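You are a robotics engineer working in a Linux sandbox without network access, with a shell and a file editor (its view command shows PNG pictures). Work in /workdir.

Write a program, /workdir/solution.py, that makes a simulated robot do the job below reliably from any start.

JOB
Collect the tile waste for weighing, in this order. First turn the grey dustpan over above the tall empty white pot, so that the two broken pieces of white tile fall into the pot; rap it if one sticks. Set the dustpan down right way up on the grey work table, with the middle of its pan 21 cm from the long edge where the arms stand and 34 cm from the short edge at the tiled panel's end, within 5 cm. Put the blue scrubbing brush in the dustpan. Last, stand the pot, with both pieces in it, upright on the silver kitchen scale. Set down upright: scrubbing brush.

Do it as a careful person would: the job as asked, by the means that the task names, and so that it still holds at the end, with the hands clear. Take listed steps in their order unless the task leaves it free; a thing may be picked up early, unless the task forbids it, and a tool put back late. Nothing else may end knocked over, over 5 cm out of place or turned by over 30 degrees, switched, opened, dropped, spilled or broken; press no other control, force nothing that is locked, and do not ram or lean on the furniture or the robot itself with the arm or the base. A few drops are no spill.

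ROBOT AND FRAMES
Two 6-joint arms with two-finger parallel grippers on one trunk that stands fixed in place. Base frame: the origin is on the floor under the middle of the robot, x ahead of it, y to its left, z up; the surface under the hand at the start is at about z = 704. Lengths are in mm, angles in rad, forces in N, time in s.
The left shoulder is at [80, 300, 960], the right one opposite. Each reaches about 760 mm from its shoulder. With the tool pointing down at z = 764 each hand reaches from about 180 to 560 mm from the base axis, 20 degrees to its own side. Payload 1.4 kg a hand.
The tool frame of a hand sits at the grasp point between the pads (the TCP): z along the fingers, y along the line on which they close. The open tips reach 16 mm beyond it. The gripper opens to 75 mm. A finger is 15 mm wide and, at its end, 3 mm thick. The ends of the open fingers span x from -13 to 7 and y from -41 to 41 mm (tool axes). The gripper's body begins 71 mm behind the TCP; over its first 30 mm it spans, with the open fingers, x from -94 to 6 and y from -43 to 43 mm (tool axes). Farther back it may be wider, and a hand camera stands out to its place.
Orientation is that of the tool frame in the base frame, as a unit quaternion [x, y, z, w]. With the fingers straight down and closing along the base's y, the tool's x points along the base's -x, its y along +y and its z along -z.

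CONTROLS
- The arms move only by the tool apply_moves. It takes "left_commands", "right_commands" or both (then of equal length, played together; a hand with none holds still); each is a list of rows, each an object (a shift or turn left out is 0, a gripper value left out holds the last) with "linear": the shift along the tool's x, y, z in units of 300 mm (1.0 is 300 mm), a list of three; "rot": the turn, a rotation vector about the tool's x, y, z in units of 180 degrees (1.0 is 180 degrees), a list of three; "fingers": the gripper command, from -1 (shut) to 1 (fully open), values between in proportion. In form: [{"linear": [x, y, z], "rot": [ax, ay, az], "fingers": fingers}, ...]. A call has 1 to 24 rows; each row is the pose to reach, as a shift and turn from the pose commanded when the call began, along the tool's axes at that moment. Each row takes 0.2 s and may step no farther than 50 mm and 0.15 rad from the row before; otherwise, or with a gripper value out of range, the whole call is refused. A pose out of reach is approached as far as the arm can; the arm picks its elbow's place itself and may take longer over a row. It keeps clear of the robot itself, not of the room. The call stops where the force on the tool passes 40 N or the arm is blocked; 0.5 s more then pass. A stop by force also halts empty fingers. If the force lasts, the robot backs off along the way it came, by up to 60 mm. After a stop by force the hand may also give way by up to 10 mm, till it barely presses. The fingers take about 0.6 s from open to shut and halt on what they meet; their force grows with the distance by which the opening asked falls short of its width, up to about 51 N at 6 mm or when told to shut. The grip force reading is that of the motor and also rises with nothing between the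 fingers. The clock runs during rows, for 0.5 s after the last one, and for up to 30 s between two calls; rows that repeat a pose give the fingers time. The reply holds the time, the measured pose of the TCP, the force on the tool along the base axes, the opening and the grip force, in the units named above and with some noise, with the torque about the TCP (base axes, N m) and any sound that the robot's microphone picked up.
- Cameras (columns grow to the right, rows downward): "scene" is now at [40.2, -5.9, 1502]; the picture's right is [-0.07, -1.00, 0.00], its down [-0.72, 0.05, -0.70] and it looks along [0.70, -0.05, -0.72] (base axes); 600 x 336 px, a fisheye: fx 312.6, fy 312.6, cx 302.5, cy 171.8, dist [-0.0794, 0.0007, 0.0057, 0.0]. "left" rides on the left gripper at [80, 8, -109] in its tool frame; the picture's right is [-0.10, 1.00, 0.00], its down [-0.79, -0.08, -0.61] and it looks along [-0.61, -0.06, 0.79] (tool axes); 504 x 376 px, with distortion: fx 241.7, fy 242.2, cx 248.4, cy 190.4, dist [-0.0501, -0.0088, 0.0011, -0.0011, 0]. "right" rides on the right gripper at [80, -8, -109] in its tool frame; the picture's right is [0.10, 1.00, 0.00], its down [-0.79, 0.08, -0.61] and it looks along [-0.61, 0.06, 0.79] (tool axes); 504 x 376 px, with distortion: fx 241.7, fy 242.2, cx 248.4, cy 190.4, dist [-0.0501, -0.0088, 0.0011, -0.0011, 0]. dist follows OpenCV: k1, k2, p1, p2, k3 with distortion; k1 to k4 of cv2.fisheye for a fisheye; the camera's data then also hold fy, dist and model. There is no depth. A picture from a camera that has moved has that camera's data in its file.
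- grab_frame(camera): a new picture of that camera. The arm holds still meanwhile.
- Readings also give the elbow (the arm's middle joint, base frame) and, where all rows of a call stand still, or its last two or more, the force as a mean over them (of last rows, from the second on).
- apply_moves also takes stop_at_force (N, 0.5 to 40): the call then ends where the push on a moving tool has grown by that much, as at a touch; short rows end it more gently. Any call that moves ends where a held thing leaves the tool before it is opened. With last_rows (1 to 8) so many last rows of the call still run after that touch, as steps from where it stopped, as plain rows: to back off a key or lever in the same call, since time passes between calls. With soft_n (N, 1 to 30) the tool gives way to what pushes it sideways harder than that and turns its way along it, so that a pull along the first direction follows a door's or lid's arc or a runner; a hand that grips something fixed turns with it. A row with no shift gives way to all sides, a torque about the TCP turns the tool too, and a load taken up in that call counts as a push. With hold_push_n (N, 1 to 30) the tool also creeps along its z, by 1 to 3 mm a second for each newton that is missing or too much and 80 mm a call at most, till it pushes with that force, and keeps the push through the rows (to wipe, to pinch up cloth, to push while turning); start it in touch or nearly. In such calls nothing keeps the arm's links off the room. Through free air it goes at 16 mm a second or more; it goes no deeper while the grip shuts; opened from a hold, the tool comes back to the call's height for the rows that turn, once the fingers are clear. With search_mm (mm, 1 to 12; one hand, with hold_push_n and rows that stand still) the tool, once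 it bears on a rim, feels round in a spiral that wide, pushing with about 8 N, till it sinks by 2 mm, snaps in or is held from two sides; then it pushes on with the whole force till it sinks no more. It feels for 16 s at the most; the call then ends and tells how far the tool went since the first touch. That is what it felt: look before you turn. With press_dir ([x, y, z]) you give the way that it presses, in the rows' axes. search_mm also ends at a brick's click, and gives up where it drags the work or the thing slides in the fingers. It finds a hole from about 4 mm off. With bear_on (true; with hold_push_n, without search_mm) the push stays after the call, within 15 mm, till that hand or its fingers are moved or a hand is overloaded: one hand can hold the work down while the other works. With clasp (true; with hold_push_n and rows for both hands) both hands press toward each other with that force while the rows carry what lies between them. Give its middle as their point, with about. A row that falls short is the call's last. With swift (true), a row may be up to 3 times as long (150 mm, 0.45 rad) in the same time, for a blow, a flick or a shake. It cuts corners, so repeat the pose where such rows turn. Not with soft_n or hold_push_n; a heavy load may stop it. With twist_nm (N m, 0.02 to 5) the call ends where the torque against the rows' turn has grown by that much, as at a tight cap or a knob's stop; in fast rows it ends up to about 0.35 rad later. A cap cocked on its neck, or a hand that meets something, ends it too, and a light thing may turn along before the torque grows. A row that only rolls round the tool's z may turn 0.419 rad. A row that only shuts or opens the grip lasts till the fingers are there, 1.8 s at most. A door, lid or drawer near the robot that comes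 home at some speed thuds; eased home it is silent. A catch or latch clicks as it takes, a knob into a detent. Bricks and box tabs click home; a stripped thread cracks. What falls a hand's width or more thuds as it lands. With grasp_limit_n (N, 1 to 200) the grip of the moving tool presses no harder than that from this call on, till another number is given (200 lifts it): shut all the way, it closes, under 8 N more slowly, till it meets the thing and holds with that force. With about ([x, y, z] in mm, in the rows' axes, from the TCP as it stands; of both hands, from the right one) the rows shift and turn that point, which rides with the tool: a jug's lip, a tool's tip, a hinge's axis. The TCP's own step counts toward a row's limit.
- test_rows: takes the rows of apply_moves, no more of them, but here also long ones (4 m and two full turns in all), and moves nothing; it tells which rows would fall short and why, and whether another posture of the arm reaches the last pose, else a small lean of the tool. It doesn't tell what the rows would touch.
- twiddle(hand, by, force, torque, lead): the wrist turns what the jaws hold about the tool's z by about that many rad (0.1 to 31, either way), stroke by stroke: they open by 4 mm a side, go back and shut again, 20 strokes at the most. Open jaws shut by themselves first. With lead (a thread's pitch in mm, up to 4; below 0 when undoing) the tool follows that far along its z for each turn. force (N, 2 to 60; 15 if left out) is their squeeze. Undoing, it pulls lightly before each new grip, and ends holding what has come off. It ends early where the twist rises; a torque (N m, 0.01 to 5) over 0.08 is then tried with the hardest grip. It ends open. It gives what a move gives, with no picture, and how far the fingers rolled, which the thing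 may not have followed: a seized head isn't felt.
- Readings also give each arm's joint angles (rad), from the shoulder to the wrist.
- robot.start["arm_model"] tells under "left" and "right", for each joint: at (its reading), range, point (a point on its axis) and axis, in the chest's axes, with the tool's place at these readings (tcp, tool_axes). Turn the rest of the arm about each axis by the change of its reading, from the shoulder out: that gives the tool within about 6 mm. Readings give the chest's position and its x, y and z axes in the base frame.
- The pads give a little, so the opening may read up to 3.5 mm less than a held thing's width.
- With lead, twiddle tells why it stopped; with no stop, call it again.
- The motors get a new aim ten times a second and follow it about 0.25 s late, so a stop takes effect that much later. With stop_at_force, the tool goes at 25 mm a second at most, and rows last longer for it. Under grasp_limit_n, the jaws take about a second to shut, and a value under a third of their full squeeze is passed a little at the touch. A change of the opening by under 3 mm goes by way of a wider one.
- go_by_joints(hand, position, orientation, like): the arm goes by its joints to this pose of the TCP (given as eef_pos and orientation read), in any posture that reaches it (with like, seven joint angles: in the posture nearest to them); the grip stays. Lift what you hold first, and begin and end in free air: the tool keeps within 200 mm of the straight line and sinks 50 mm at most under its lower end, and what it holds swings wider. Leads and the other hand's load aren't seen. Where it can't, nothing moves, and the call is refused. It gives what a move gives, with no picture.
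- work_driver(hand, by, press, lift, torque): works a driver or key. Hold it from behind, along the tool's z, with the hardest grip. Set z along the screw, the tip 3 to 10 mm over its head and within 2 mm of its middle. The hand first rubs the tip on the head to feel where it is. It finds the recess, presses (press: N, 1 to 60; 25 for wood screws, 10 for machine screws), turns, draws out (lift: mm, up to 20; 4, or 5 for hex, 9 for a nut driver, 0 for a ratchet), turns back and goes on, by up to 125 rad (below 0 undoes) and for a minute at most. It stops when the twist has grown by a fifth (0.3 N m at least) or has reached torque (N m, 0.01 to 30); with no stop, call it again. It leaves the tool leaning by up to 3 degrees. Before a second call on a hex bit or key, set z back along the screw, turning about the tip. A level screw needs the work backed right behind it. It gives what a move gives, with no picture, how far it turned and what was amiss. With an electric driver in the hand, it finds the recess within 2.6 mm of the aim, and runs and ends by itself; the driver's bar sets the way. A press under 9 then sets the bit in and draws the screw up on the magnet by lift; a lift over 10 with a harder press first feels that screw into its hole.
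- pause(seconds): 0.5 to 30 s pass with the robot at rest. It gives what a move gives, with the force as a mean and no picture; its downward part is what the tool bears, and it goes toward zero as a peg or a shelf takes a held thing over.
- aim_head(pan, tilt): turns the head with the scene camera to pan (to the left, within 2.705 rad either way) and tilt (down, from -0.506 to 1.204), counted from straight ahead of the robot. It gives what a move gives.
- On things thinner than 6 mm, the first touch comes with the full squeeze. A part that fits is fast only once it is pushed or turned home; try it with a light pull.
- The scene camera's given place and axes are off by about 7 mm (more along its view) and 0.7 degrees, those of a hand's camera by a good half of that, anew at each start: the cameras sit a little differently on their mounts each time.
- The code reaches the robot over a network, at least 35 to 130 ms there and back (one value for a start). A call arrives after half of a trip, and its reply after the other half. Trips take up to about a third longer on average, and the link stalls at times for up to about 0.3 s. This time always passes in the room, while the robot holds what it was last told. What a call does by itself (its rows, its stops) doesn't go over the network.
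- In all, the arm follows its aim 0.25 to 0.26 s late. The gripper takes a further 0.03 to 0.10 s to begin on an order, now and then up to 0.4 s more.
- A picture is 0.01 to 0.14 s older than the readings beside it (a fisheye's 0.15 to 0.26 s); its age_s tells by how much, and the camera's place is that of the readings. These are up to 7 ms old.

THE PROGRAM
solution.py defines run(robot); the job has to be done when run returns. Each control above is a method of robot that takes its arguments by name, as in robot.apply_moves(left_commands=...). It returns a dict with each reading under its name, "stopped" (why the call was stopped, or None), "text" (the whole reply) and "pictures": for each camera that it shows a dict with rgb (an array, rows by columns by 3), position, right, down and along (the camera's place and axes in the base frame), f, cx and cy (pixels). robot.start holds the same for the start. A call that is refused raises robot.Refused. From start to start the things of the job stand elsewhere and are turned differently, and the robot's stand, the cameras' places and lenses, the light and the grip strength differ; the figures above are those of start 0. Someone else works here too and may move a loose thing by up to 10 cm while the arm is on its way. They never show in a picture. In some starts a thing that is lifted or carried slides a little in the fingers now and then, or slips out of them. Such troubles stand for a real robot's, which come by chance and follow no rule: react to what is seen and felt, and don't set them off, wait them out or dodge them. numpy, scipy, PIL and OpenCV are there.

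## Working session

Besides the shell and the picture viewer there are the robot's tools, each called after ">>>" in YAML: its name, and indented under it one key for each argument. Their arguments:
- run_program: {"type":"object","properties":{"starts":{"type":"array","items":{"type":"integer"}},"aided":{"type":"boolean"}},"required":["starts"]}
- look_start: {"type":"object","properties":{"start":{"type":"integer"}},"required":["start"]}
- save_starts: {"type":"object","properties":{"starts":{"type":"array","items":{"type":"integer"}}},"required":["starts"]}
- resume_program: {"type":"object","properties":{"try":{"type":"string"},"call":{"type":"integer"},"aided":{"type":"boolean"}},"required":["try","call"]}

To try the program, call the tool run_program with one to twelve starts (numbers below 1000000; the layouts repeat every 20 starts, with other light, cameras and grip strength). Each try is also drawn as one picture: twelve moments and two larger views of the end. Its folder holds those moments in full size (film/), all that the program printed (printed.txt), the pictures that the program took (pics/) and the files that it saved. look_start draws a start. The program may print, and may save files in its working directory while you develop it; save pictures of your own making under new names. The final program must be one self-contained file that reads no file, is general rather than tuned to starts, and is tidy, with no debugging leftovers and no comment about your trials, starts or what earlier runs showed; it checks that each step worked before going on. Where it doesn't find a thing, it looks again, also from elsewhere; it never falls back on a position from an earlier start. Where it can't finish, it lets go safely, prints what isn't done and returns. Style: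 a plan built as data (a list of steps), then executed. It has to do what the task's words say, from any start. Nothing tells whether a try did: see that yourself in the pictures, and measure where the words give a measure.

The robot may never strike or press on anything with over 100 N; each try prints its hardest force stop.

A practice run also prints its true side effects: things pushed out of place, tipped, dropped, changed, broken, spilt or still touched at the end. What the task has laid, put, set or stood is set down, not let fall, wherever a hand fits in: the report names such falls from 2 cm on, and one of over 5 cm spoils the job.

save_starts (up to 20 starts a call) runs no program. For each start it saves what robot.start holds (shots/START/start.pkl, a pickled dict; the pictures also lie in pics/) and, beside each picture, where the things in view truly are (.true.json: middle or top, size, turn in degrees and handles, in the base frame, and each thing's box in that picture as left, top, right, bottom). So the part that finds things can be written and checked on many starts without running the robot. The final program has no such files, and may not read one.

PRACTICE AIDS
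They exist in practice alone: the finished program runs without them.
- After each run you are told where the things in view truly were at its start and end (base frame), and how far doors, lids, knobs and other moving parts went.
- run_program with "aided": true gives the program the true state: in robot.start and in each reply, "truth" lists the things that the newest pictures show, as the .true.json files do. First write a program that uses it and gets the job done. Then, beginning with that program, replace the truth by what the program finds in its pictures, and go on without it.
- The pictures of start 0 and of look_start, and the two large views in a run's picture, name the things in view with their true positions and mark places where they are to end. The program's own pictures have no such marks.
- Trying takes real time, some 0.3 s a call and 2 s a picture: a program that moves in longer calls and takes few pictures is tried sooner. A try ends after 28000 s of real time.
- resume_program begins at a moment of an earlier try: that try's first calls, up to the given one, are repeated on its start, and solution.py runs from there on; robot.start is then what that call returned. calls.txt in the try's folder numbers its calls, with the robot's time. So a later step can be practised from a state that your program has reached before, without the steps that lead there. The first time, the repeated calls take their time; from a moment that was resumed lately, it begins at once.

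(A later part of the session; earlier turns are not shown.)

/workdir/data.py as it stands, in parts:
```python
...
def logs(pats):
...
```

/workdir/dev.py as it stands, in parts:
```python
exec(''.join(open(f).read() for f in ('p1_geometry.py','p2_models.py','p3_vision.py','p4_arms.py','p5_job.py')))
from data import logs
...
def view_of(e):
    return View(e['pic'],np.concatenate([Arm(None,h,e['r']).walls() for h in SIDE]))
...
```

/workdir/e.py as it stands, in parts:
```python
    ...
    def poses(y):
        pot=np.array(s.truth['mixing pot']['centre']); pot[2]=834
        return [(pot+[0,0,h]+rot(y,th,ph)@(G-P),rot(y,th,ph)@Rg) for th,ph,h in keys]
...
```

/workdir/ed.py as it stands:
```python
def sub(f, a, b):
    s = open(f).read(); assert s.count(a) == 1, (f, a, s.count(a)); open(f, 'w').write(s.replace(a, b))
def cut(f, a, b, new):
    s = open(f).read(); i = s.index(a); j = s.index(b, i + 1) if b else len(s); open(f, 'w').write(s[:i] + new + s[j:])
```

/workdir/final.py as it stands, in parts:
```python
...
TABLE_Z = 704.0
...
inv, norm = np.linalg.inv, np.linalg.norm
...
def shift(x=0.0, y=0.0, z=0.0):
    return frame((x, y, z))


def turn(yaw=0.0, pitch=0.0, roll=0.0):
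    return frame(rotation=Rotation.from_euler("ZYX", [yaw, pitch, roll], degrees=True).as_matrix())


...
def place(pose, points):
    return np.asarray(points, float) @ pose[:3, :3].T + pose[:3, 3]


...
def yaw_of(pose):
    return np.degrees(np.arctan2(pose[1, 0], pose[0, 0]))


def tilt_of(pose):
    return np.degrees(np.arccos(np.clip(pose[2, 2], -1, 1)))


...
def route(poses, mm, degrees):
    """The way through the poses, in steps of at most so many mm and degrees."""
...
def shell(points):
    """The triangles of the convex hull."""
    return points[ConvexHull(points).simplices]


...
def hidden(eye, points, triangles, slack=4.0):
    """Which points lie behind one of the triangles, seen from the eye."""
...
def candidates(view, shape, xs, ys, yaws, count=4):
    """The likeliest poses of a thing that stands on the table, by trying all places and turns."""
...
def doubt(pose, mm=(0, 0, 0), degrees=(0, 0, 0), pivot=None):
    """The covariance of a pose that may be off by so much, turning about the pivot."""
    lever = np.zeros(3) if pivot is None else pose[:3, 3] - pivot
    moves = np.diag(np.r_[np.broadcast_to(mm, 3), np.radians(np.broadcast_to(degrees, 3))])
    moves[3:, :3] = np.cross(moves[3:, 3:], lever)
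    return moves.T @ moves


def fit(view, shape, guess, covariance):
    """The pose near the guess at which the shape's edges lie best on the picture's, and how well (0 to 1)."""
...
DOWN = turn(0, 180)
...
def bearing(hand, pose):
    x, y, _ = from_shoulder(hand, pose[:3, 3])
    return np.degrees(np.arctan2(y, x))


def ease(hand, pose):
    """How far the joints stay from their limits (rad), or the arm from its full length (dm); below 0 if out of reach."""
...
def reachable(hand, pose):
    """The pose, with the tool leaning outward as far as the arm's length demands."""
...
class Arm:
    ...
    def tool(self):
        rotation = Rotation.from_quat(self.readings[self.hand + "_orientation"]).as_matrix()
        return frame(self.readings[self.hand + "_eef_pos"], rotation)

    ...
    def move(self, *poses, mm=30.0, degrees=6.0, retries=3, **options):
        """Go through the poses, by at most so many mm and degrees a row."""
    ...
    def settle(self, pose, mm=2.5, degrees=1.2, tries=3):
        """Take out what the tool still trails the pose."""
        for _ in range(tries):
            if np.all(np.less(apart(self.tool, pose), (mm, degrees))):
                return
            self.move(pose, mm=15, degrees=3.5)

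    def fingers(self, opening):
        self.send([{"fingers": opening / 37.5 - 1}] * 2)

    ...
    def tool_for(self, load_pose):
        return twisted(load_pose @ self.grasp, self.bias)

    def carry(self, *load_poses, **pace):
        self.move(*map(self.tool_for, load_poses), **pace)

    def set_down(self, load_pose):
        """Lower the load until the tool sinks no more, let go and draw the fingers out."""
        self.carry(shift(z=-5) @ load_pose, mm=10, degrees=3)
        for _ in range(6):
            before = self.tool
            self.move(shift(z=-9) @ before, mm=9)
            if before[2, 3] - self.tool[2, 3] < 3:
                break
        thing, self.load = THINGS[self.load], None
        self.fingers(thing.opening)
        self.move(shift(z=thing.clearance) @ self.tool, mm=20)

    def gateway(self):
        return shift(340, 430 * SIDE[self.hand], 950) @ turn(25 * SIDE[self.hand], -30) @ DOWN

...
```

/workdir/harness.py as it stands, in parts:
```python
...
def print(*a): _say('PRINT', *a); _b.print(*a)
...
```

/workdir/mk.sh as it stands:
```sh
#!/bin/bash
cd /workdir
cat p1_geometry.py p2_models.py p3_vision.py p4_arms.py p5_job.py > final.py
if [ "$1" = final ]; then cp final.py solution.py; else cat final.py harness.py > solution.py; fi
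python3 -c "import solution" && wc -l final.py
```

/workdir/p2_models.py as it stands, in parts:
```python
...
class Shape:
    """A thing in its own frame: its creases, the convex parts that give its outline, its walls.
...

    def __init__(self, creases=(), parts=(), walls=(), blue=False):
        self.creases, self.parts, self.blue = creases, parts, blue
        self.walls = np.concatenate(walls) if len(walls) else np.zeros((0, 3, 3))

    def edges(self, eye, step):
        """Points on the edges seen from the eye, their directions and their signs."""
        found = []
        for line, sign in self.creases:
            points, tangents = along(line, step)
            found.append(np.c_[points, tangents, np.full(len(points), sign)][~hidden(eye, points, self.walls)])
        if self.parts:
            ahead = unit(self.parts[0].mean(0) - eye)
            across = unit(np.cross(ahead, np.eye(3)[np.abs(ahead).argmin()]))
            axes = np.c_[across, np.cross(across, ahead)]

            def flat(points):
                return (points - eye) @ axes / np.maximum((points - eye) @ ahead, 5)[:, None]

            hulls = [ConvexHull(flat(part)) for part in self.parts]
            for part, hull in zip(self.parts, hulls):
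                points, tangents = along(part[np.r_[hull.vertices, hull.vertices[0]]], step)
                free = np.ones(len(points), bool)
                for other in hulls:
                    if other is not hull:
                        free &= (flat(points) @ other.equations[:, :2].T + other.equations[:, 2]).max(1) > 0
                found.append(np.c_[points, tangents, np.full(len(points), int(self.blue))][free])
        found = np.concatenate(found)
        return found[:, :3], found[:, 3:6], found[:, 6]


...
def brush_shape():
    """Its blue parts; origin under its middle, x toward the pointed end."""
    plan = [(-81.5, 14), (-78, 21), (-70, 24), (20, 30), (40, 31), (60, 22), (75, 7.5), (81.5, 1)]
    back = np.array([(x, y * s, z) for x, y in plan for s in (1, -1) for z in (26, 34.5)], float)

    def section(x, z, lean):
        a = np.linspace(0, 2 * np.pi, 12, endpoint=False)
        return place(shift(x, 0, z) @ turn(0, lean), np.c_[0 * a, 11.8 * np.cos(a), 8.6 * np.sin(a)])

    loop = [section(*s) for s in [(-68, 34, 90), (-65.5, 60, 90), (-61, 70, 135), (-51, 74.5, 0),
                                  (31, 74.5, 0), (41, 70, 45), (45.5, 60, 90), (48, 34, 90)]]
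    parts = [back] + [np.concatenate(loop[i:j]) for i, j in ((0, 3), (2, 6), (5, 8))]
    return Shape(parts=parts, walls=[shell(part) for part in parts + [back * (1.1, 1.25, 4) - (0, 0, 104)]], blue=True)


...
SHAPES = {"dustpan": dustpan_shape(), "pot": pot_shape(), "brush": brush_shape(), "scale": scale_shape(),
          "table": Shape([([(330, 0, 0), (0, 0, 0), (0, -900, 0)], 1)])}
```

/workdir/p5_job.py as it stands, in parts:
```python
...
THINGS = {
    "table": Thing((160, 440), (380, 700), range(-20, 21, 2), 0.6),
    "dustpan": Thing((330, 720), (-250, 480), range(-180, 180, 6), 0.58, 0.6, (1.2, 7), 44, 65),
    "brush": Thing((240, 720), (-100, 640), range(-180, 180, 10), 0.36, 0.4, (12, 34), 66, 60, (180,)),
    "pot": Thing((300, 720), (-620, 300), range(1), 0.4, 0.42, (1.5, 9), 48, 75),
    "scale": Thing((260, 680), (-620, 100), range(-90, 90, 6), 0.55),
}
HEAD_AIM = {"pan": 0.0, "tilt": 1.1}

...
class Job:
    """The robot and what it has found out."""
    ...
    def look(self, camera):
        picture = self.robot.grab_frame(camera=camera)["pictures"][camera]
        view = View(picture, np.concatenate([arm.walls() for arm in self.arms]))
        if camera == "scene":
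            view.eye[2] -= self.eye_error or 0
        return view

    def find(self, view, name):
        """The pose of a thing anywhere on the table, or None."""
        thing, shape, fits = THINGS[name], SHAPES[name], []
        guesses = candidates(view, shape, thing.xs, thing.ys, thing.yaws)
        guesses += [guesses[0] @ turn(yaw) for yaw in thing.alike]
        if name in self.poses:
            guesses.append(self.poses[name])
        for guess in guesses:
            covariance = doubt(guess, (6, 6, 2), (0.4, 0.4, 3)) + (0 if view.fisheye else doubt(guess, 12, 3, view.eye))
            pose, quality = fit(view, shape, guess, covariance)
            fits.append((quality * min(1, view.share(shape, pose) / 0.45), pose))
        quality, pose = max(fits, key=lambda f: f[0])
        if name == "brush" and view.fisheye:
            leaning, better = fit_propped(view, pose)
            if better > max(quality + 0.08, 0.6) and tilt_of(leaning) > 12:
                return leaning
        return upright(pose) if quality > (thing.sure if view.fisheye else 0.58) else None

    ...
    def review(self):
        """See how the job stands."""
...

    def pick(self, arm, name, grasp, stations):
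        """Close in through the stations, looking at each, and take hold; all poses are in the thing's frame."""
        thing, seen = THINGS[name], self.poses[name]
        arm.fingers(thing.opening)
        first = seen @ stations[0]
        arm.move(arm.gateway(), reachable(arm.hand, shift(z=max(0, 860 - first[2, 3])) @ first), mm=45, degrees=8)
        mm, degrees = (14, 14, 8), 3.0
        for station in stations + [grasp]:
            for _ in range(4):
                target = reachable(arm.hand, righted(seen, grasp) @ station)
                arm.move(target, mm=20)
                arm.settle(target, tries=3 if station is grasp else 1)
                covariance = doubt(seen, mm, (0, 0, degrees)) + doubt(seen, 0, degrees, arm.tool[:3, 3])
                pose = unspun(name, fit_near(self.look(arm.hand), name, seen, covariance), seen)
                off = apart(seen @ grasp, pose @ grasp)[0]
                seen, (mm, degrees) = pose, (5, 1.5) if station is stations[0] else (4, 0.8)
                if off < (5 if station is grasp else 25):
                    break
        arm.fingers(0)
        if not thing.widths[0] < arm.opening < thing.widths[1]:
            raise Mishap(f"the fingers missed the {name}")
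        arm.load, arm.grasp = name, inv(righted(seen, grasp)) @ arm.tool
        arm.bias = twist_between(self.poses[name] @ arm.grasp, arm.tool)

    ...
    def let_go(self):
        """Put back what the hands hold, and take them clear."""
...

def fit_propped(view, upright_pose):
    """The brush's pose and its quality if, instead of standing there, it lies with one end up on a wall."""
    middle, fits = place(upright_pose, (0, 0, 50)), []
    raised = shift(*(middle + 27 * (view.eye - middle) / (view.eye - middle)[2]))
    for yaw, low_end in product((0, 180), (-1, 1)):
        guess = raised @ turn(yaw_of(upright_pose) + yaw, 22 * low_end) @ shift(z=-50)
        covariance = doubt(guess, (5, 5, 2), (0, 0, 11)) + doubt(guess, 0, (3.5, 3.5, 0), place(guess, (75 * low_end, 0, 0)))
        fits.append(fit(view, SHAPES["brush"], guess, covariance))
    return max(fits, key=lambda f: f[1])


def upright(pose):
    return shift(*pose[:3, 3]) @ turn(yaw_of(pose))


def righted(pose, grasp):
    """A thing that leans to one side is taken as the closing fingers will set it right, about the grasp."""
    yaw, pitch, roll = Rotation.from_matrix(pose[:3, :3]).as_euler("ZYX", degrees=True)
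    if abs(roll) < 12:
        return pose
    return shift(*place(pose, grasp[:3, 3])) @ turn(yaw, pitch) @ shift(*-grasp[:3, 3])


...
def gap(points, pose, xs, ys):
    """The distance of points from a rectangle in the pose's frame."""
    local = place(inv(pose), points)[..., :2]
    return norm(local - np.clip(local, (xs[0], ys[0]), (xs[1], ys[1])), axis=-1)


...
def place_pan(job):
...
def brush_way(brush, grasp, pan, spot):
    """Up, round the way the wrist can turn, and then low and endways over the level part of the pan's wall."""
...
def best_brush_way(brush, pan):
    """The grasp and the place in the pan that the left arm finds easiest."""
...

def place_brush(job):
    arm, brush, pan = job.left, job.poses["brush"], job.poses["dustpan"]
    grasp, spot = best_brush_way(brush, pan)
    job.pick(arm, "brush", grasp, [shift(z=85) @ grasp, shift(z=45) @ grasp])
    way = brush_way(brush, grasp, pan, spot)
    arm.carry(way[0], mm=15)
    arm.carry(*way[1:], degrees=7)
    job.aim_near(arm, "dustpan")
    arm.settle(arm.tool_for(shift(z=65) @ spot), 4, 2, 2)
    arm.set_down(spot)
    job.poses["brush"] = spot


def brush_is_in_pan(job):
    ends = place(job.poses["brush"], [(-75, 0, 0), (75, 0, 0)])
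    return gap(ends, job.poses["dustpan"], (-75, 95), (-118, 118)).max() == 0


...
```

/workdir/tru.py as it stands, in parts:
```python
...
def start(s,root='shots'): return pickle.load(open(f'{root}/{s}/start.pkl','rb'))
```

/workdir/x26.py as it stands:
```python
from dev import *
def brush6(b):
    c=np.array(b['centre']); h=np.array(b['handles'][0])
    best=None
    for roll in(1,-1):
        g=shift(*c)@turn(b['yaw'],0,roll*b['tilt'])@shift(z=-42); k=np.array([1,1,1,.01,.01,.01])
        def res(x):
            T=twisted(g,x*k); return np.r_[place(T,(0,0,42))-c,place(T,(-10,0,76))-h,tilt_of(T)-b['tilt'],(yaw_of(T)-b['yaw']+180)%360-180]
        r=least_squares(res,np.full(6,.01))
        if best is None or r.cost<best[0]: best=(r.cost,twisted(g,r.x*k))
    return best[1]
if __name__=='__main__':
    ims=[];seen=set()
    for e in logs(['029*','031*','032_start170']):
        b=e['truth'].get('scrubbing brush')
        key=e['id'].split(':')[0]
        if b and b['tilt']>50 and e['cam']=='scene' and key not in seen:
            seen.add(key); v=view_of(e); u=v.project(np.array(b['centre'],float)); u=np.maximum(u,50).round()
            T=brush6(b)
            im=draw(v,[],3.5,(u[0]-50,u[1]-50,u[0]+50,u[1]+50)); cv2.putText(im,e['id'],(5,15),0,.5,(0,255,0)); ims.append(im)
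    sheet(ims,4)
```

View /workdir/pics/a.png

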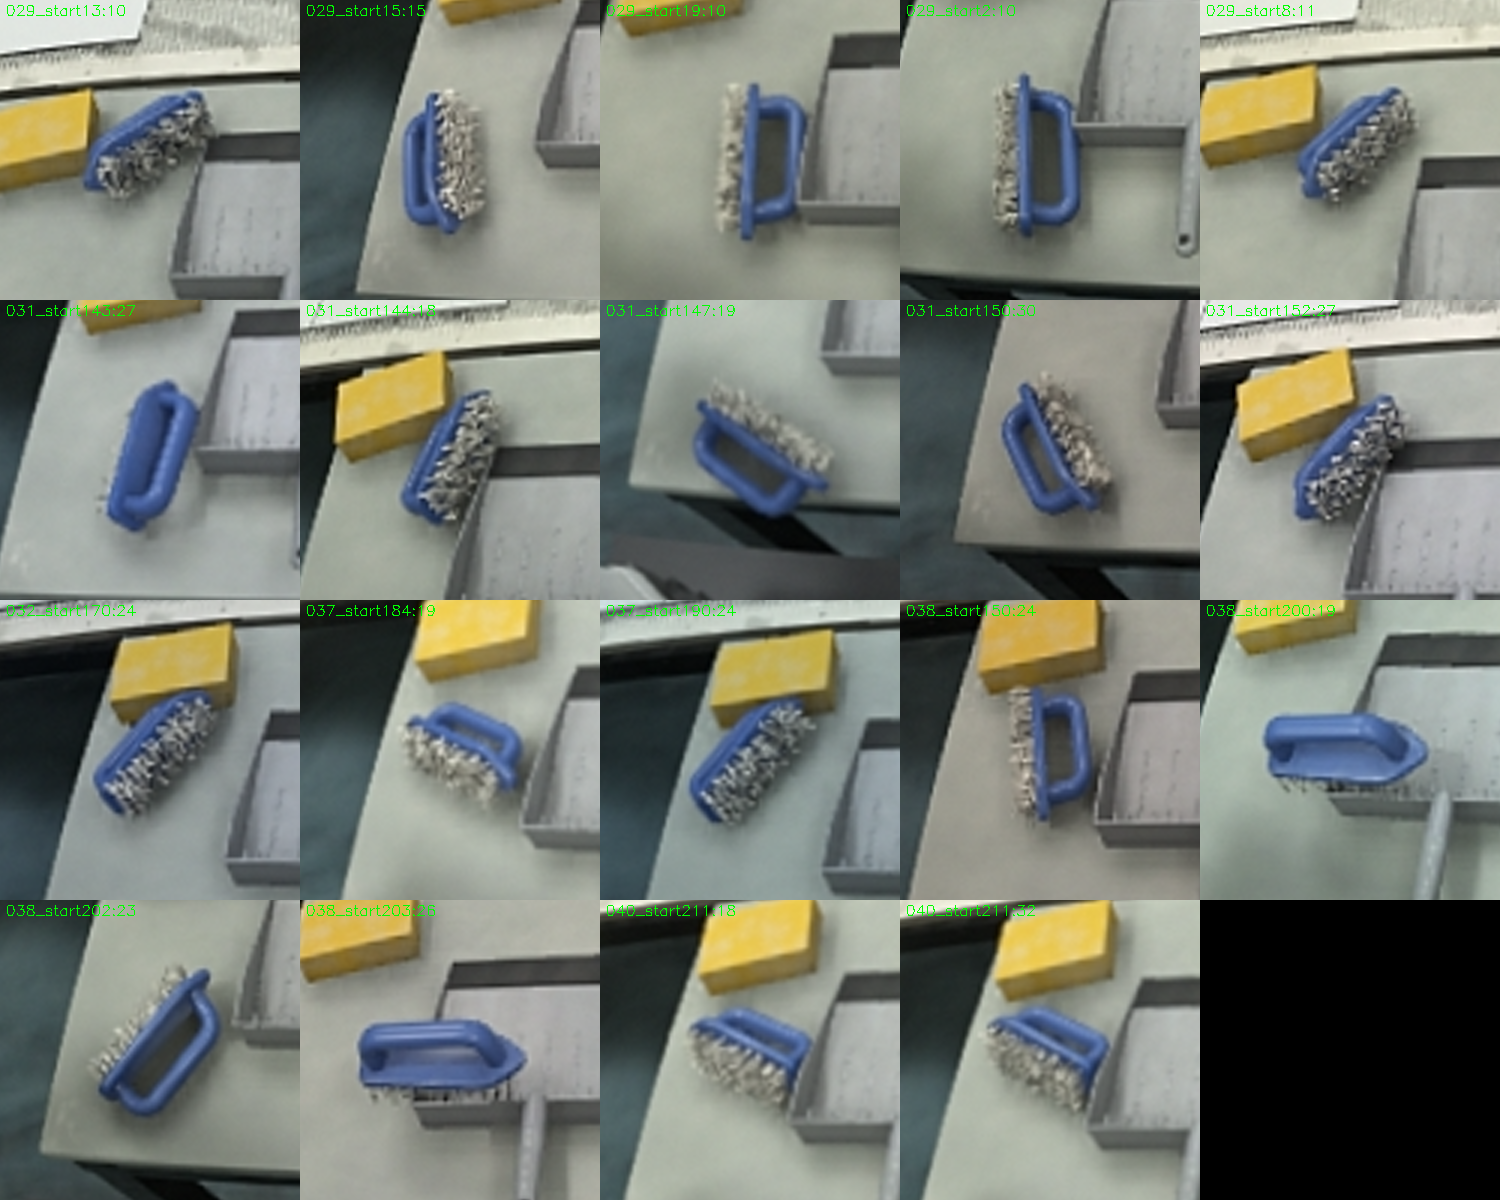

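```bash
cd /workdir && python3 - <<'E'
from ed import *
sub('p2_models.py','''    def __init__(self, creases=(), parts=(), walls=(), blue=False):
        self.creases, self.parts, self.blue = creases, parts, blue''','''    def __init__(self, creases=(), parts=(), walls=(), blue=False, screen=()):
        self.creases, self.parts, self.blue, self.screen = creases, parts, blue, screen''')
sub('p2_models.py','''                free = np.ones(len(points), bool)
''','''                free = ~hidden(eye, points, self.screen)
''')
sub('p2_models.py','''    return Shape(parts=parts, walls=[shell(part) for part in parts + [back * (1.1, 1.25, 4) - (0, 0, 104)]], blue=True)''','''    bristles, bulk = back * (0.92, 0.95, 3) - (0, 0, 78), back * (1.1, 1.25, 4) - (0, 0, 104)
    return Shape(parts=parts, walls=[shell(part) for part in parts + [bulk]], blue=True, screen=shell(bristles))''')
E
cat > x38.py <<'E'
from x26 import *
from multiprocessing import Pool
def fallen(view,pose):
    middle=place(pose,(0,0,50)); ray=(view.eye-middle)/(view.eye-middle)[2]; out=[]
    for yaw,(rise,pitch,roll) in product((0,180),[(27,22,0),(27,-22,0),(48,0,0),(-26,0,106),(-26,0,-106)]):
        g=shift(*(middle+ray*rise))@turn(yaw_of(pose)+yaw,pitch,roll)@shift(z=-50)
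        if pitch: c=doubt(g,(5,5,2),(0,0,11))+doubt(g,0,(3.5,3.5,0),place(g,(75*np.sign(pitch),0,0)))
        else: c=doubt(g,(10,10,2),(1.5,1.5,10),place(g,(0,0,50)))
        out.append(fit(view,SHAPES['brush'],g,c))
    return out
def job(e):
    v=view_of(e); v.eye=e.get('eye',v.eye); sh=SHAPES['brush']; th=THINGS['brush']
    T=brush6(e['truth']['scrubbing brush'])
    gs=candidates(v,sh,th.xs,th.ys,th.yaws); gs+=[gs[0]@turn(180)]
    fs=[fit(v,sh,g,doubt(g,(6,6,2),(.4,.4,3))) for g in gs]
    P,q=max(fs,key=lambda f:f[1])
    alt=fallen(v,P)
    A,a=max(alt,key=lambda f:f[1])
    eu=lambda T:Rotation.from_matrix(T[:3,:3]).as_euler('ZYX',degrees=True).round()
    h=lambda X:(place(X,(-10,0,71))-place(T,(-10,0,71))).round()
    return f"{e['id']} true {eu(T)} up {q:.2f} {eu(P)[0]} {h(P)} alt {a:.2f} {eu(A)} {h(A)} gain {a-q:.2f} {[int(100*f[1]) for f in alt]}",tilt_of(T)+(T[2,3]>740)*7,a-q
def cases(pats):
    es=[];seen=set()
    for e in logs(pats):
        b=e['truth'].get('scrubbing brush')
        if b and e['cam']=='scene' and 'survey' in e['tag']:
            key=(e['id'].split(':')[0],tuple(np.round(np.array(b['centre'])/10)))
            if key in seen: continue
            seen.add(key); es.append(e)
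    return es
if __name__=='__main__':
    with Pool(8) as p: R=p.map(job,cases(['029*','03*','04*']))
    for s,t,g in R:
        if t>50 or t==7 or (t>6 and g<.08) or (t<6 and g>0.02): print(s)
    print(len(R),np.percentile([g for s,t,g in R if t<6],[0,50,90,99,100])*100)
E
time python3 x38.py
```

```text
029_start1:0 true [116.  -0.  -0.] up 0.68 117.0 [-0. 20.  3.] alt 0.71 [113.   1.  -1.] [-33.  -8.  50.] gain 0.03 [58, 61, 70, 57, 33, 58, 47, 48, 27, 53]
029_start1:10 true [54. -1. 24.] up 0.49 54.0 [-0. 27. -7.] alt 0.55 [-125.    1. -106.] [ 54.  18. -60.] gain 0.06 [41, 50, 54, 48, 24, 39, 38, 47, 22, 54]
029_start13:0 true [87. -0. -0.] up 0.64 87.0 [11. 19.  1.] alt 0.78 [84. -0.  1.] [-22.  -7.  49.] gain 0.13 [59, 66, 77, 42, 37, 62, 53, 60, 36, 39]
029_start13:10 true [136.  -5. 106.] up 0.35 129.0 [-31. -13.  53.] alt 0.80 [132.  -1. 106.] [16. 15. -0.] gain 0.46 [32, 36, 35, 80, 25, 35, 26, 34, 29, 56]
029_start15:15 true [-162.   -4.  106.] up 0.30 18.0 [-11.  17.  55.] alt 0.56 [  13.   -0. -105.] [-14.  22.   1.] gain 0.26 [26, 30, 29, 14, 56, 27, 26, 27, 24, 14]
029_start19:10 true [-173.   -4. -106.] up 0.58 3.0 [-23.  10.  54.] alt 0.70 [ 9. 22. -2.] [-18.   2.  83.] gain 0.12 [70, 47, 53, 64, 31, 40, 49, 32, 29, 67]
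029_start2:10 true [ 10.  -3. 106.] up 0.54 -166.0 [17. 38. 53.] alt 0.74 [  9.  -2. 106.] [10. 21.  1.] gain 0.20 [51, 60, 50, 28, 68, 59, 50, 51, 73, 28]
029_start21:11 true [140.  -1.  18.] up 0.70 140.0 [ -0. -10.  -2.] alt 0.70 [138.  -1.  -0.] [-44. -22.  46.] gain 0.00 [65, 62, 70, 62, 31, 52, 51, 63, 32, 52]
029_start8:11 true [148.  -6. 106.] up 0.30 -42.0 [-31. -28.  54.] alt 0.74 [144.  -0. 106.] [7. 1. 1.] gain 0.45 [27, 32, 28, 28, 62, 29, 23, 23, 74, 26]
031_start143:27 true [-8. -6. 62.] up 0.64 168.0 [21. 24. 16.] alt 0.62 [177. -19.   2.] [11. 17. 37.] gain -0.02 [50, 61, 60, 52, 37, 50, 60, 60, 39, 36]
031_start144:18 true [ -14.   -0. -111.] up 0.36 -22.0 [ -4. -34.  55.] alt 0.72 [ -14.   -1. -107.] [9. 7. 2.] gain 0.37 [34, 38, 32, 29, 72, 21, 29, 26, 47, 27]
031_start145:0 true [85. -0. -0.] up 0.70 87.0 [ 1. 16.  2.] alt 0.73 [84.  1. -1.] [-29. -16.  49.] gain 0.03 [51, 65, 72, 40, 37, 49, 54, 50, 35, 43]
031_start146:0 true [118.   0.  -0.] up 0.67 119.0 [17. 17.  2.] alt 0.70 [115.   0.  -0.] [-15. -12.  50.] gain 0.03 [53, 56, 69, 54, 30, 57, 46, 47, 27, 58]
031_start146:39 true [75.  0.  0.] up 0.62 75.0 [20. 14. -2.] alt 0.76 [73.  1.  2.] [-14.   2.  47.] gain 0.14 [55, 60, 76, 45, 35, 52, 54, 49, 33, 51]
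031_start147:19 true [-119.   -6.  106.] up 0.61 -123.0 [14. -3. 53.] alt 0.66 [-121.   -1.  107.] [-4. -2.  0.] gain 0.05 [48, 58, 46, 65, 42, 53, 38, 36, 53, 63]
031_start150:30 true [-144.   -6.  106.] up 0.48 38.0 [13. -1. 54.] alt 0.71 [  33.   -1. -106.] [ 1.  5. -0.] gain 0.23 [36, 43, 43, 26, 71, 30, 34, 31, 29, 26]
031_start152:27 true [148.  -2. 114.] up 0.36 -36.0 [-53. -24.  56.] alt 0.74 [146.   0. 107.] [-12.   6.   3.] gain 0.37 [34, 28, 36, 25, 54, 37, 35, 30, 73, 19]
032_start165:0 true [85. -0. -0.] up 0.62 85.0 [10.  3.  3.] alt 0.75 [83.  0.  1.] [-19. -26.  51.] gain 0.13 [58, 61, 75, 39, 37, 50, 53, 56, 33, 42]
032_start170:24 true [ -34.   -5. -106.] up 0.35 -33.0 [-13. -31.  54.] alt 0.85 [ -32.   -1. -106.] [15.  9.  1.] gain 0.49 [28, 44, 33, 27, 84, 37, 33, 26, 64, 31]
037_start181:28 true [90.  0.  0.] up 0.61 90.0 [ 4.  4. -4.] alt 0.66 [ 90.  -1. 107.] [ 39.   6. -58.] gain 0.05 [49, 51, 47, 66, 30, 51, 44, 39, 30, 61]
037_start183:26 true [-64.   0.   0.] up 0.70 -68.0 [24.  3. -0.] alt 0.76 [-65.   0.  -0.] [-13.  -9.  46.] gain 0.07 [63, 65, 76, 36, 70, 60, 55, 55, 56, 33]
037_start183:31 true [-90.   0.   0.] up 0.61 -90.0 [21.  1. -0.] alt 0.75 [-92.  -1.  -1.] [-15. -10.  47.] gain 0.14 [60, 53, 75, 39, 69, 57, 48, 60, 54, 35]
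037_start184:19 true [-115.   -5. -106.] up 0.30 60.0 [ -0. -16.  54.] alt 0.54 [ 67.   0. 105.] [  5. -21.   0.] gain 0.24 [31, 29, 27, 53, 14, 23, 26, 21, 16, 20]
037_start185:0 true [85. -0. -0.] up 0.62 85.0 [12.  9.  1.] alt 0.76 [83.  0. -0.] [-19. -20.  49.] gain 0.14 [57, 63, 75, 37, 38, 51, 50, 56, 32, 47]
037_start185:36 true [86.  0. -0.] up 0.53 86.0 [16. 11. -3.] alt 0.59 [ -93.    1. -105.] [ 46.  23. -55.] gain 0.06 [52, 54, 50, 47, 28, 43, 44, 41, 27, 58]
037_start190:24 true [ -32.   -8. -106.] up 0.37 -33.0 [-21. -24.  54.] alt 0.83 [ -31.   -0. -106.] [ 6. 14.  1.] gain 0.46 [29, 45, 33, 27, 82, 36, 34, 26, 62, 29]
038_start150:24 true [-165.   -4. -106.] up 0.52 19.0 [ 0. 20. 54.] alt 0.68 [19. 16. -3.] [-17.  12.  78.] gain 0.16 [68, 47, 53, 66, 36, 39, 61, 44, 30, 35]
038_start185:0 true [85. -0. -0.] up 0.63 85.0 [9. 8. 1.] alt 0.75 [82. -1.  0.] [-21. -23.  49.] gain 0.12 [54, 62, 75, 41, 38, 50, 52, 53, 32, 40]
038_start202:23 true [-35.  -6. 106.] up 0.51 148.0 [ 36. -12.  54.] alt 0.74 [-33.  -0. 107.] [15. -9.  0.] gain 0.23 [48, 50, 45, 46, 62, 65, 53, 49, 73, 45]
039_start185:0 true [85. -0. -0.] up 0.62 85.0 [11.  7.  2.] alt 0.76 [83.  0. -0.] [-20. -21.  50.] gain 0.14 [56, 61, 76, 38, 38, 51, 52, 54, 32, 41]
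040_start211:18 true [ 67.  -7. 106.] up 0.34 70.0 [-10.  19.  54.] alt 0.51 [ 68.  -0. 105.] [13. 13.  0.] gain 0.17 [34, 34, 30, 51, 18, 24, 31, 25, 18, 35]
040_start211:32 true [ 65.  -6. 106.] up 0.36 65.0 [-8. 18. 53.] alt 0.50 [ 66.  -0. 106.] [13. 11. -0.] gain 0.15 [33, 35, 30, 50, 24, 23, 34, 26, 16, 20]
040_start213:0 true [87. -0. -0.] up 0.71 84.0 [13. -8.  3.] alt 0.76 [83.  0. -1.] [-21. -32.  50.] gain 0.05 [56, 66, 75, 43, 38, 55, 54, 58, 37, 42]
193 [-18.5  -9.8   0.6  14.1  14.3]
real	3m45.751s
user	7m15.113s
sys	0m6.286s
```

```bash
cd /workdir && cp final.py old/final_041.py && python3 - <<'E'
from ed import *
f='p5_job.py'
sub(f,'''        if name == "brush" and view.fisheye:
            leaning, better = fit_propped(view, pose)
            if better > max(quality + 0.08, 0.6) and tilt_of(leaning) > 12:
                return leaning
        return''','''        if name == "brush" and view.fisheye and quality > 0.2:
            score, lying = max(brush_lies(view, pose), key=lambda f: f[0])
            if score > max(quality, thing.sure) and not stands(lying):
                return lying
        return''')
cut(f,'def fit_propped(','def upright(','''def brush_lies(view, seen):
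    """Scores and poses of the brush for the ways it may lie along the line of sight to where it was seen."""
    middle, fits = place(seen, (0, 0, 50)), []
    sight = (view.eye - middle) / (view.eye - middle)[2]
    for yaw, (height, pitch, roll, handicap) in product((0, 180), BRUSH_LIES):
        pivot = middle + sight * (TABLE_Z + height - middle[2])
        guess = shift(*pivot) @ turn(yaw_of(seen) + yaw, pitch, roll) @ shift(z=-50)
        covariance = doubt(guess, (9, 9, 2), (1, 1, 11), pivot)
        if pitch:
            covariance += doubt(guess, 0, (3.5, 3.5, 0), place(guess, (75 * np.sign(pitch), 0, 0)))
        pose, quality = fit(view, SHAPES["brush"], guess, covariance)
        fits.append((quality - handicap, pose))
    return fits


def stands(pose):
    return tilt_of(pose) < 12 and pose[2, 3] < TABLE_Z + 25


''')
sub(f,'''    if abs(roll) < 12:
        return pose''','''    if not 12 < abs(roll) < 75:
        return pose''')
sub(f,'''HEAD_AIM = {''','''# On its bristles, with one end up on a wall, level on top of walls, on its side:
# the height of its middle, its pitch, its roll, and how much better it must fit to be believed.
BRUSH_LIES = [(50, 0, 0, 0), (77, 22, 0, 0.1), (77, -22, 0, 0.1), (98, 0, 0, 0.2), (24, 0, 106, 0.11), (24, 0, -106, 0.11)]
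HEAD_AIM = {''')
sub(f,'''    def pick(self, arm, name, grasp, stations):''','''    def pick(self, arm, name, grasp, stations, opening=None):''')
sub(f,'''        arm.fingers(thing.opening)
        first''','''        arm.fingers(opening or thing.opening)
        first''')
sub(f,'''def place_brush(job):
    arm, brush, pan = job.left, job.poses["brush"], job.poses["dustpan"]
''','''def inspect_brush(job):
    """Tell how the brush lies, by the scene camera and the hand's together."""
    arm, seen, fits = job.left, job.poses["brush"], []
    lies = brush_lies(job.look("scene"), seen)
    arm.fingers(75)
    above = shift(*place(seen, (0, 0, 50))[:2], 890) @ turn(bearing("left", seen)) @ DOWN
    arm.move(arm.gateway(), reachable("left", above), mm=45, degrees=8)
    view = job.look("left")
    for score, pose in lies:
        covariance = doubt(pose, (12, 12, 5), 3, place(pose, (0, 0, 50))) + doubt(pose, 0, 3, arm.tool[:3, 3])
        fits.append((score + 2 * fit(view, SHAPES["brush"], pose, covariance)[1], pose))
    job.poses["brush"] = max(fits, key=lambda f: f[0])[1]


def stand_brush_up(job):
    """Take the lying brush by its handle and roll it, beside the pan, till it settles on its bristles."""
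    arm, brush, handle = job.left, job.poses["brush"], shift(-10, 0, 74.5)
    side, spot, options = np.sign(brush[2, 1]), place(job.poses["dustpan"], (0, 230, 96)), []
    for flip, lean, swing in product((0, 180), range(-30, 31, 15), range(-200, 201, 20)):
        grasp = handle @ turn(0, 0, -96 * side) @ shift(z=5) @ turn(flip, lean) @ DOWN
        way = [shift(z=80) @ brush]
        for share, roll in ((0.5, 106), (1, 106), (1, 24)):
            way.append(shift(*spot) @ turn(yaw_of(brush) + share * swing, 0, roll * side) @ inv(handle))
        comfort = min(0.25, *(ease("left", pose) for pose in route([pose @ grasp for pose in [brush, *way]], 80, 25)))
        options.append((comfort - 0.004 * abs(lean) - 0.0003 * abs(swing), grasp, way))
    _, grasp, way = max(options, key=lambda option: option[0])
    job.pick(arm, "brush", grasp, [grasp @ shift(z=-100), grasp @ shift(z=-55)], opening=38)
    arm.carry(*way, mm=20)
    arm.settle(arm.tool_for(way[-1]), 5, 2, 2)
    arm.set_down(shift(z=-17) @ way[-1], backward=True)


def place_brush(job):
    inspect_brush(job)
    arm, brush, pan = job.left, job.poses["brush"], job.poses["dustpan"]
    if tilt_of(brush) > 75:
        return stand_brush_up(job)
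''')
sub(f,'''    return gap(ends, job.poses["dustpan"], (-75, 95), (-118, 118)).max() == 0''','''    return stands(job.poses["brush"]) and gap(ends, job.poses["dustpan"], (-75, 95), (-118, 118)).max() == 0''')
f='p4_arms.py'
sub(f,'''    def set_down(self, load_pose):
        """Lower the load until the tool sinks no more, let go and draw the fingers out."""''','''    def set_down(self, load_pose, backward=False):
        """Lower the load until the tool sinks no more, let go and draw the fingers out, upward or backward."""''')
sub(f,'''        self.move(shift(z=thing.clearance) @ self.tool, mm=20)''','''        way_out = -self.tool[:3, 2] if backward else np.array([0, 0, 1])
        self.move(shift(*thing.clearance * way_out) @ self.tool, mm=20)''')
E
./mk.sh
cat > exp6.py <<'E'

# practice only: skip to the brush and lay it on its side / drop it on the wall first
def _run(robot):
    job = Job(robot); job.review(); rng = np.random.default_rng(int(abs(robot.start['left_eef_pos'][0] * 1000)))
    place_pan(job); job.emptied = True; job.turns = 1; job.review()
    arm, brush, pan = job.left, job.poses['brush'], job.poses['dustpan']
    grasp, spot = best_brush_way(brush, pan)
    job.pick(arm, "brush", grasp, [shift(z=85) @ grasp, shift(z=45) @ grasp])
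    way = brush_way(brush, grasp, pan, spot); arm.carry(way[0], mm=15)
    opts = []
    for k in range(60):
        p = pan @ shift(rng.uniform(-90, 30), rng.uniform(205, 240), 105) @ turn(yaw_of(brush) + rng.uniform(-90, 90))
        q = p @ turn(0, 0, rng.choice([-58, 58])) @ shift(z=-71)
        opts.append((min(.15, *(ease('left', x) for x in route([way[0] @ grasp, p @ shift(z=-71) @ grasp, q @ grasp], 50, 15))) + .001 * rng.random(), p @ shift(z=-71), q))
    _, p, q = max(opts, key=lambda o: o[0])
    arm.carry(shift(z=20) @ p, q); arm.carry(shift(z=-25) @ q); arm.load = None; arm.fingers(70); arm.move(arm.tool @ shift(z=-70)); print('laid')
    for k in range(5):
        try:
            job.let_go(); job.review()
            if brush_is_in_pan(job): print('Done.'); break
            place_brush(job)
        except Mishap as m: print('Trouble:', m)
E
(cat final.py harness.py exp6.py) > solution.py; python3 -c "import solution"
```

```text
1100 final.py
```

>>> run_program:
  starts: [226,227,231,235]
  aided: true

```text
start 226: the program ran to its end; ended at 189 s after 94 calls; force stops 0; side effects: none; picture: runs/042_start226/film.png
truly, at the start (base frame, mm): dustpan middle [542.0, 197.0, 736.0], turned 0.0 degrees; mixing pot middle [498.0, -72.0, 769.0], turned 143.0 degrees; broken tile piece middle [650.0, 154.0, 714.0], turned -90.0 degrees; broken tile piece middle [562.0, 162.0, 711.0], turned -90.0 degrees; work table front strip top [480.0, -70.0, 704.0], turned -90.0 degrees; scrubbing brush middle [509.0, 456.0, 746.0], turned 118.0 degrees; dustpan top [580.0, 197.0, 709.0], turned 0.0 degrees; kitchen scale pan top [498.0, -273.0, 722.0], turned -90.0 degrees; kitchen scale tare button middle [394.0, -328.0,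 723.0], slid to -0.0 (shut 0.0, open 2.0); kitchen scale middle [480.0, -273.0, 713.0], turned -90.0 degrees; rubber mallet middle [700.0, -183.0, 733.0], turned -87.0 degrees; tiling sponge middle [730.0, 425.0, 727.0]
truly, at the end (base frame, mm): dustpan middle [515.0, 170.0, 736.0], turned 2.0 degrees; mixing pot middle [498.0, -72.0, 769.0], turned 143.0 degrees; broken tile piece middle [624.0, 132.0, 714.0], turned -88.0 degrees; broken tile piece middle [537.0, 138.0, 711.0], turned -89.0 degrees; scrubbing brush middle [563.0, 172.0, 757.0], turned -57.0 degrees; dustpan top [553.0, 171.0, 709.0], turned 2.0 degrees; kitchen scale pan top [498.0, -273.0, 722.0], turned -90.0 degrees; lifter lever middle [459.0, -740.0, 766.0], turned to 48.0 degrees (shut 48.0, open 0.0); suction lifter middle [480.0, -740.0, 760.0], turned -90.0 degrees
truly, parts that move: kitchen scale tare button slides from 0 (shut) to 2 (open) mm: -0 at the start, -0 to -0 on the way, -0 at the end; lifter lever turns from 48 (shut) to 0 (open) degrees: 48 at the start, 48 to 48 on the way, 48 at the end
laid
Done.

start 227: the program crashed; ended at 78 s after 45 calls; force stops 0; side effects: none; picture: runs/042_start227/film.png
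truly, at the start (base frame, mm): dustpan middle [475.0, 100.0, 736.0], turned 0.0 degrees; mixing pot middle [436.0, -132.0, 769.0], turned 167.0 degrees; broken tile piece middle [583.0, 57.0, 714.0], turned -90.0 degrees; broken tile piece middle [495.0, 65.0, 711.0], turned -90.0 degrees; work table front strip top [380.0, -70.0, 704.0], turned -90.0 degrees; scrubbing brush middle [329.0, 386.0, 746.0], turned -167.0 degrees; dustpan top [513.0, 100.0, 709.0], turned 0.0 degrees; kitchen scale pan top [431.0, -370.0, 722.0], turned -90.0 degrees; kitchen scale middle [413.0, -370.0, 713.0], turned -90.0 degrees; kitchen scale tare button middle [327.0, -425.0, 723.0], slid to -0.0 (shut 0.0, open 2.0); rubber mallet middle [633.0, -280.0, 733.0], turned -87.0 degrees; tiling sponge middle [630.0, 425.0, 727.0]; notched spreader middle [600.0, -624.0, 739.0], turned -86.0 degrees
truly, at the end (base frame, mm): dustpan middle [422.0, 194.0, 736.0], turned -1.0 degrees; mixing pot middle [436.0, -132.0, 769.0], turned 167.0 degrees; broken tile piece middle [529.0, 150.0, 714.0], turned -91.0 degrees; broken tile piece middle [441.0, 160.0, 711.0], turned -90.0 degrees; work table front strip top [380.0, -70.0, 704.0], turned -90.0 degrees; scrubbing brush middle [387.0, 398.0, 746.0], turned -168.0 degrees; dustpan top [459.0, 194.0, 709.0], turned -1.0 degrees; kitchen scale pan top [431.0, -370.0, 722.0], turned -90.0 degrees; lifter lever middle [359.0, -740.0, 766.0], turned to 48.0 degrees (shut 48.0, open 0.0); tiling sponge middle [630.0, 425.0, 727.0]; suction lifter middle [380.0, -740.0, 760.0], turned -90.0 degrees; kitchen scale middle [413.0, -370.0, 713.0], turned -90.0 degrees; notched spreader middle [600.0, -624.0, 739.0], turned -86.0 degrees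; grout float middle [380.0, -920.0, 739.0], turned -98.0 degrees
truly, parts that move: kitchen scale tare button slides from 0 (shut) to 2 (open) mm: -0 at the start, -0 to -0 on the way, -0 at the end; lifter lever turns from 48 (shut) to 0 (open) degrees: 48 at the start, 48 to 48 on the way, 48 at the end
Traceback (most recent call last):
  File "solution.py", line 1183, in run
    try: _run(_Spy(robot))
         ~~~~^^^^^^^^^^^^^
  File "solution.py", line 1192, in _run
    job.pick(arm, "brush", grasp, [shift(z=85) @ grasp, shift(z=45) @ grasp])
    ~~~~~~~~^^^^^^^^^^^^^^^^^^^^^^^^^^^^^^^^^^^^^^^^^^^^^^^^^^^^^^^^^^^^^^^^^
  File "solution.py", line 702, in pick
    pose = unspun(name, fit_near(self.look(arm.hand), name, seen, covariance), seen)
                        ~~~~~~~~^^^^^^^^^^^^^^^^^^^^^^^^^^^^^^^^^^^^^^^^^^^^^
  File "solution.py", line 769, in fit_near
    raise Mishap(f"the {name} is not where it was")
<run_path>.Mishap: the brush is not where it was

start 231: the program ran to its end; ended at 274 s after 124 calls; force stops 0; side effects: brush tipped; brush on the floor; brush was dropped, not set down; picture: runs/042_start231/film.png
truly, at the start (base frame, mm): dustpan middle [492.0, 197.0, 736.0], turned 0.0 degrees; mixing pot middle [478.0, -55.0, 769.0], turned -155.0 degrees; broken tile piece middle [600.0, 154.0, 714.0], turned -90.0 degrees; broken tile piece middle [512.0, 162.0, 711.0], turned -90.0 degrees; work table front strip top [430.0, -20.0, 704.0], turned -90.0 degrees; scrubbing brush middle [388.0, 485.0, 746.0], turned 135.0 degrees; dustpan top [530.0, 197.0, 709.0], turned 0.0 degrees; kitchen scale pan top [448.0, -273.0, 722.0], turned -90.0 degrees; kitchen scale tare button middle [344.0, -328.0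, 723.0], slid to -0.0 (shut 0.0, open 2.0); kitchen scale middle [430.0, -273.0, 713.0], turned -90.0 degrees; rubber mallet middle [650.0, -183.0, 733.0], turned -87.0 degrees; tiling sponge middle [680.0, 475.0, 727.0]; notched spreader middle [650.0, -574.0, 739.0], turned -86.0 degrees; lifter lever middle [409.0, -690.0, 766.0], turned to 48.0 degrees (shut 48.0, open 0.0); suction lifter middle [430.0, -690.0, 760.0], turned -90.0 degrees
truly, at the end (base frame, mm): dustpan middle [465.0, 228.0, 736.0], turned 1.0 degrees; mixing pot middle [478.0, -55.0, 769.0], turned -155.0 degrees; broken tile piece middle [574.0, 190.0, 714.0], turned -89.0 degrees; broken tile piece middle [486.0, 196.0, 711.0], turned -89.0 degrees; work table front strip top [430.0, -20.0, 704.0], turned -90.0 degrees; dustpan top [503.0, 229.0, 709.0], turned 1.0 degrees; kitchen scale pan top [448.0, -273.0, 722.0], turned -90.0 degrees; lifter lever middle [409.0, -690.0, 766.0], turned to 48.0 degrees (shut 48.0, open 0.0); suction lifter middle [430.0, -690.0, 760.0], turned -90.0 degrees; kitchen scale tare button middle [344.0, -328.0, 723.0], slid to -0.0 (shut 0.0, open 2.0); grout float middle [430.0, -870.0, 739.0], turned -98.0 degrees; kitchen scale middle [430.0, -273.0, 713.0], turned -90.0 degrees
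truly, parts that move: kitchen scale tare button slides from 0 (shut) to 2 (open) mm: -0 at the start, -0 to -0 on the way, -0 at the end; lifter lever turns from 48 (shut) to 0 (open) degrees: 48 at the start, 48 to 48 on the way, 48 at the end
laid
Trouble: the brush is not to be seen
Trouble: the brush is not to be seen
Trouble: the brush is not to be seen
Trouble: the brush is not to be seen

start 235: the program ran to its end; ended at 195 s after 99 calls; force stops 0; side effects: none; picture: runs/042_start235/film.png
truly, at the start (base frame, mm): dustpan middle [492.0, 197.0, 736.0], turned 0.0 degrees; mixing pot middle [482.0, -44.0, 769.0], turned 179.0 degrees; broken tile piece middle [600.0, 154.0, 714.0], turned -90.0 degrees; broken tile piece middle [512.0, 162.0, 711.0], turned -90.0 degrees; work table front strip top [430.0, -70.0, 704.0], turned -90.0 degrees; scrubbing brush middle [367.0, 441.0, 746.0], turned -143.0 degrees; dustpan top [530.0, 197.0, 709.0], turned 0.0 degrees; kitchen scale pan top [448.0, -273.0, 722.0], turned -90.0 degrees; kitchen scale tare button middle [344.0, -328.0, 723.0], slid to -0.0 (shut 0.0, open 2.0); kitchen scale middle [430.0, -273.0, 713.0], turned -90.0 degrees; rubber mallet middle [650.0, -183.0, 733.0], turned -87.0 degrees; tiling sponge middle [680.0, 425.0, 727.0]; notched spreader middle [650.0, -624.0, 739.0], turned -86.0 degrees
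truly, at the end (base frame, mm): dustpan middle [473.0, 195.0, 736.0], turned 0.0 degrees; mixing pot middle [482.0, -44.0, 769.0], turned 179.0 degrees; broken tile piece middle [580.0, 152.0, 714.0], turned -90.0 degrees; broken tile piece middle [491.0, 160.0, 711.0], turned -88.0 degrees; work table front strip top [430.0, -70.0, 704.0], turned -90.0 degrees; scrubbing brush middle [515.0, 199.0, 756.0], turned -91.0 degrees; dustpan top [511.0, 195.0, 709.0], turned 0.0 degrees; kitchen scale pan top [448.0, -273.0, 722.0], turned -90.0 degrees; lifter lever middle [409.0, -740.0, 766.0], turned to 48.0 degrees (shut 48.0, open 0.0); suction lifter middle [430.0, -740.0, 760.0], turned -90.0 degrees; kitchen scale middle [430.0, -273.0, 713.0], turned -90.0 degrees
truly, parts that move: kitchen scale tare button slides from 0 (shut) to 2 (open) mm: -0 at the start, -0 to -0 on the way, -0 at the end; lifter lever turns from 48 (shut) to 0 (open) degrees: 48 at the start, 48 to 48 on the way, 48 at the end
laid
Done.
```

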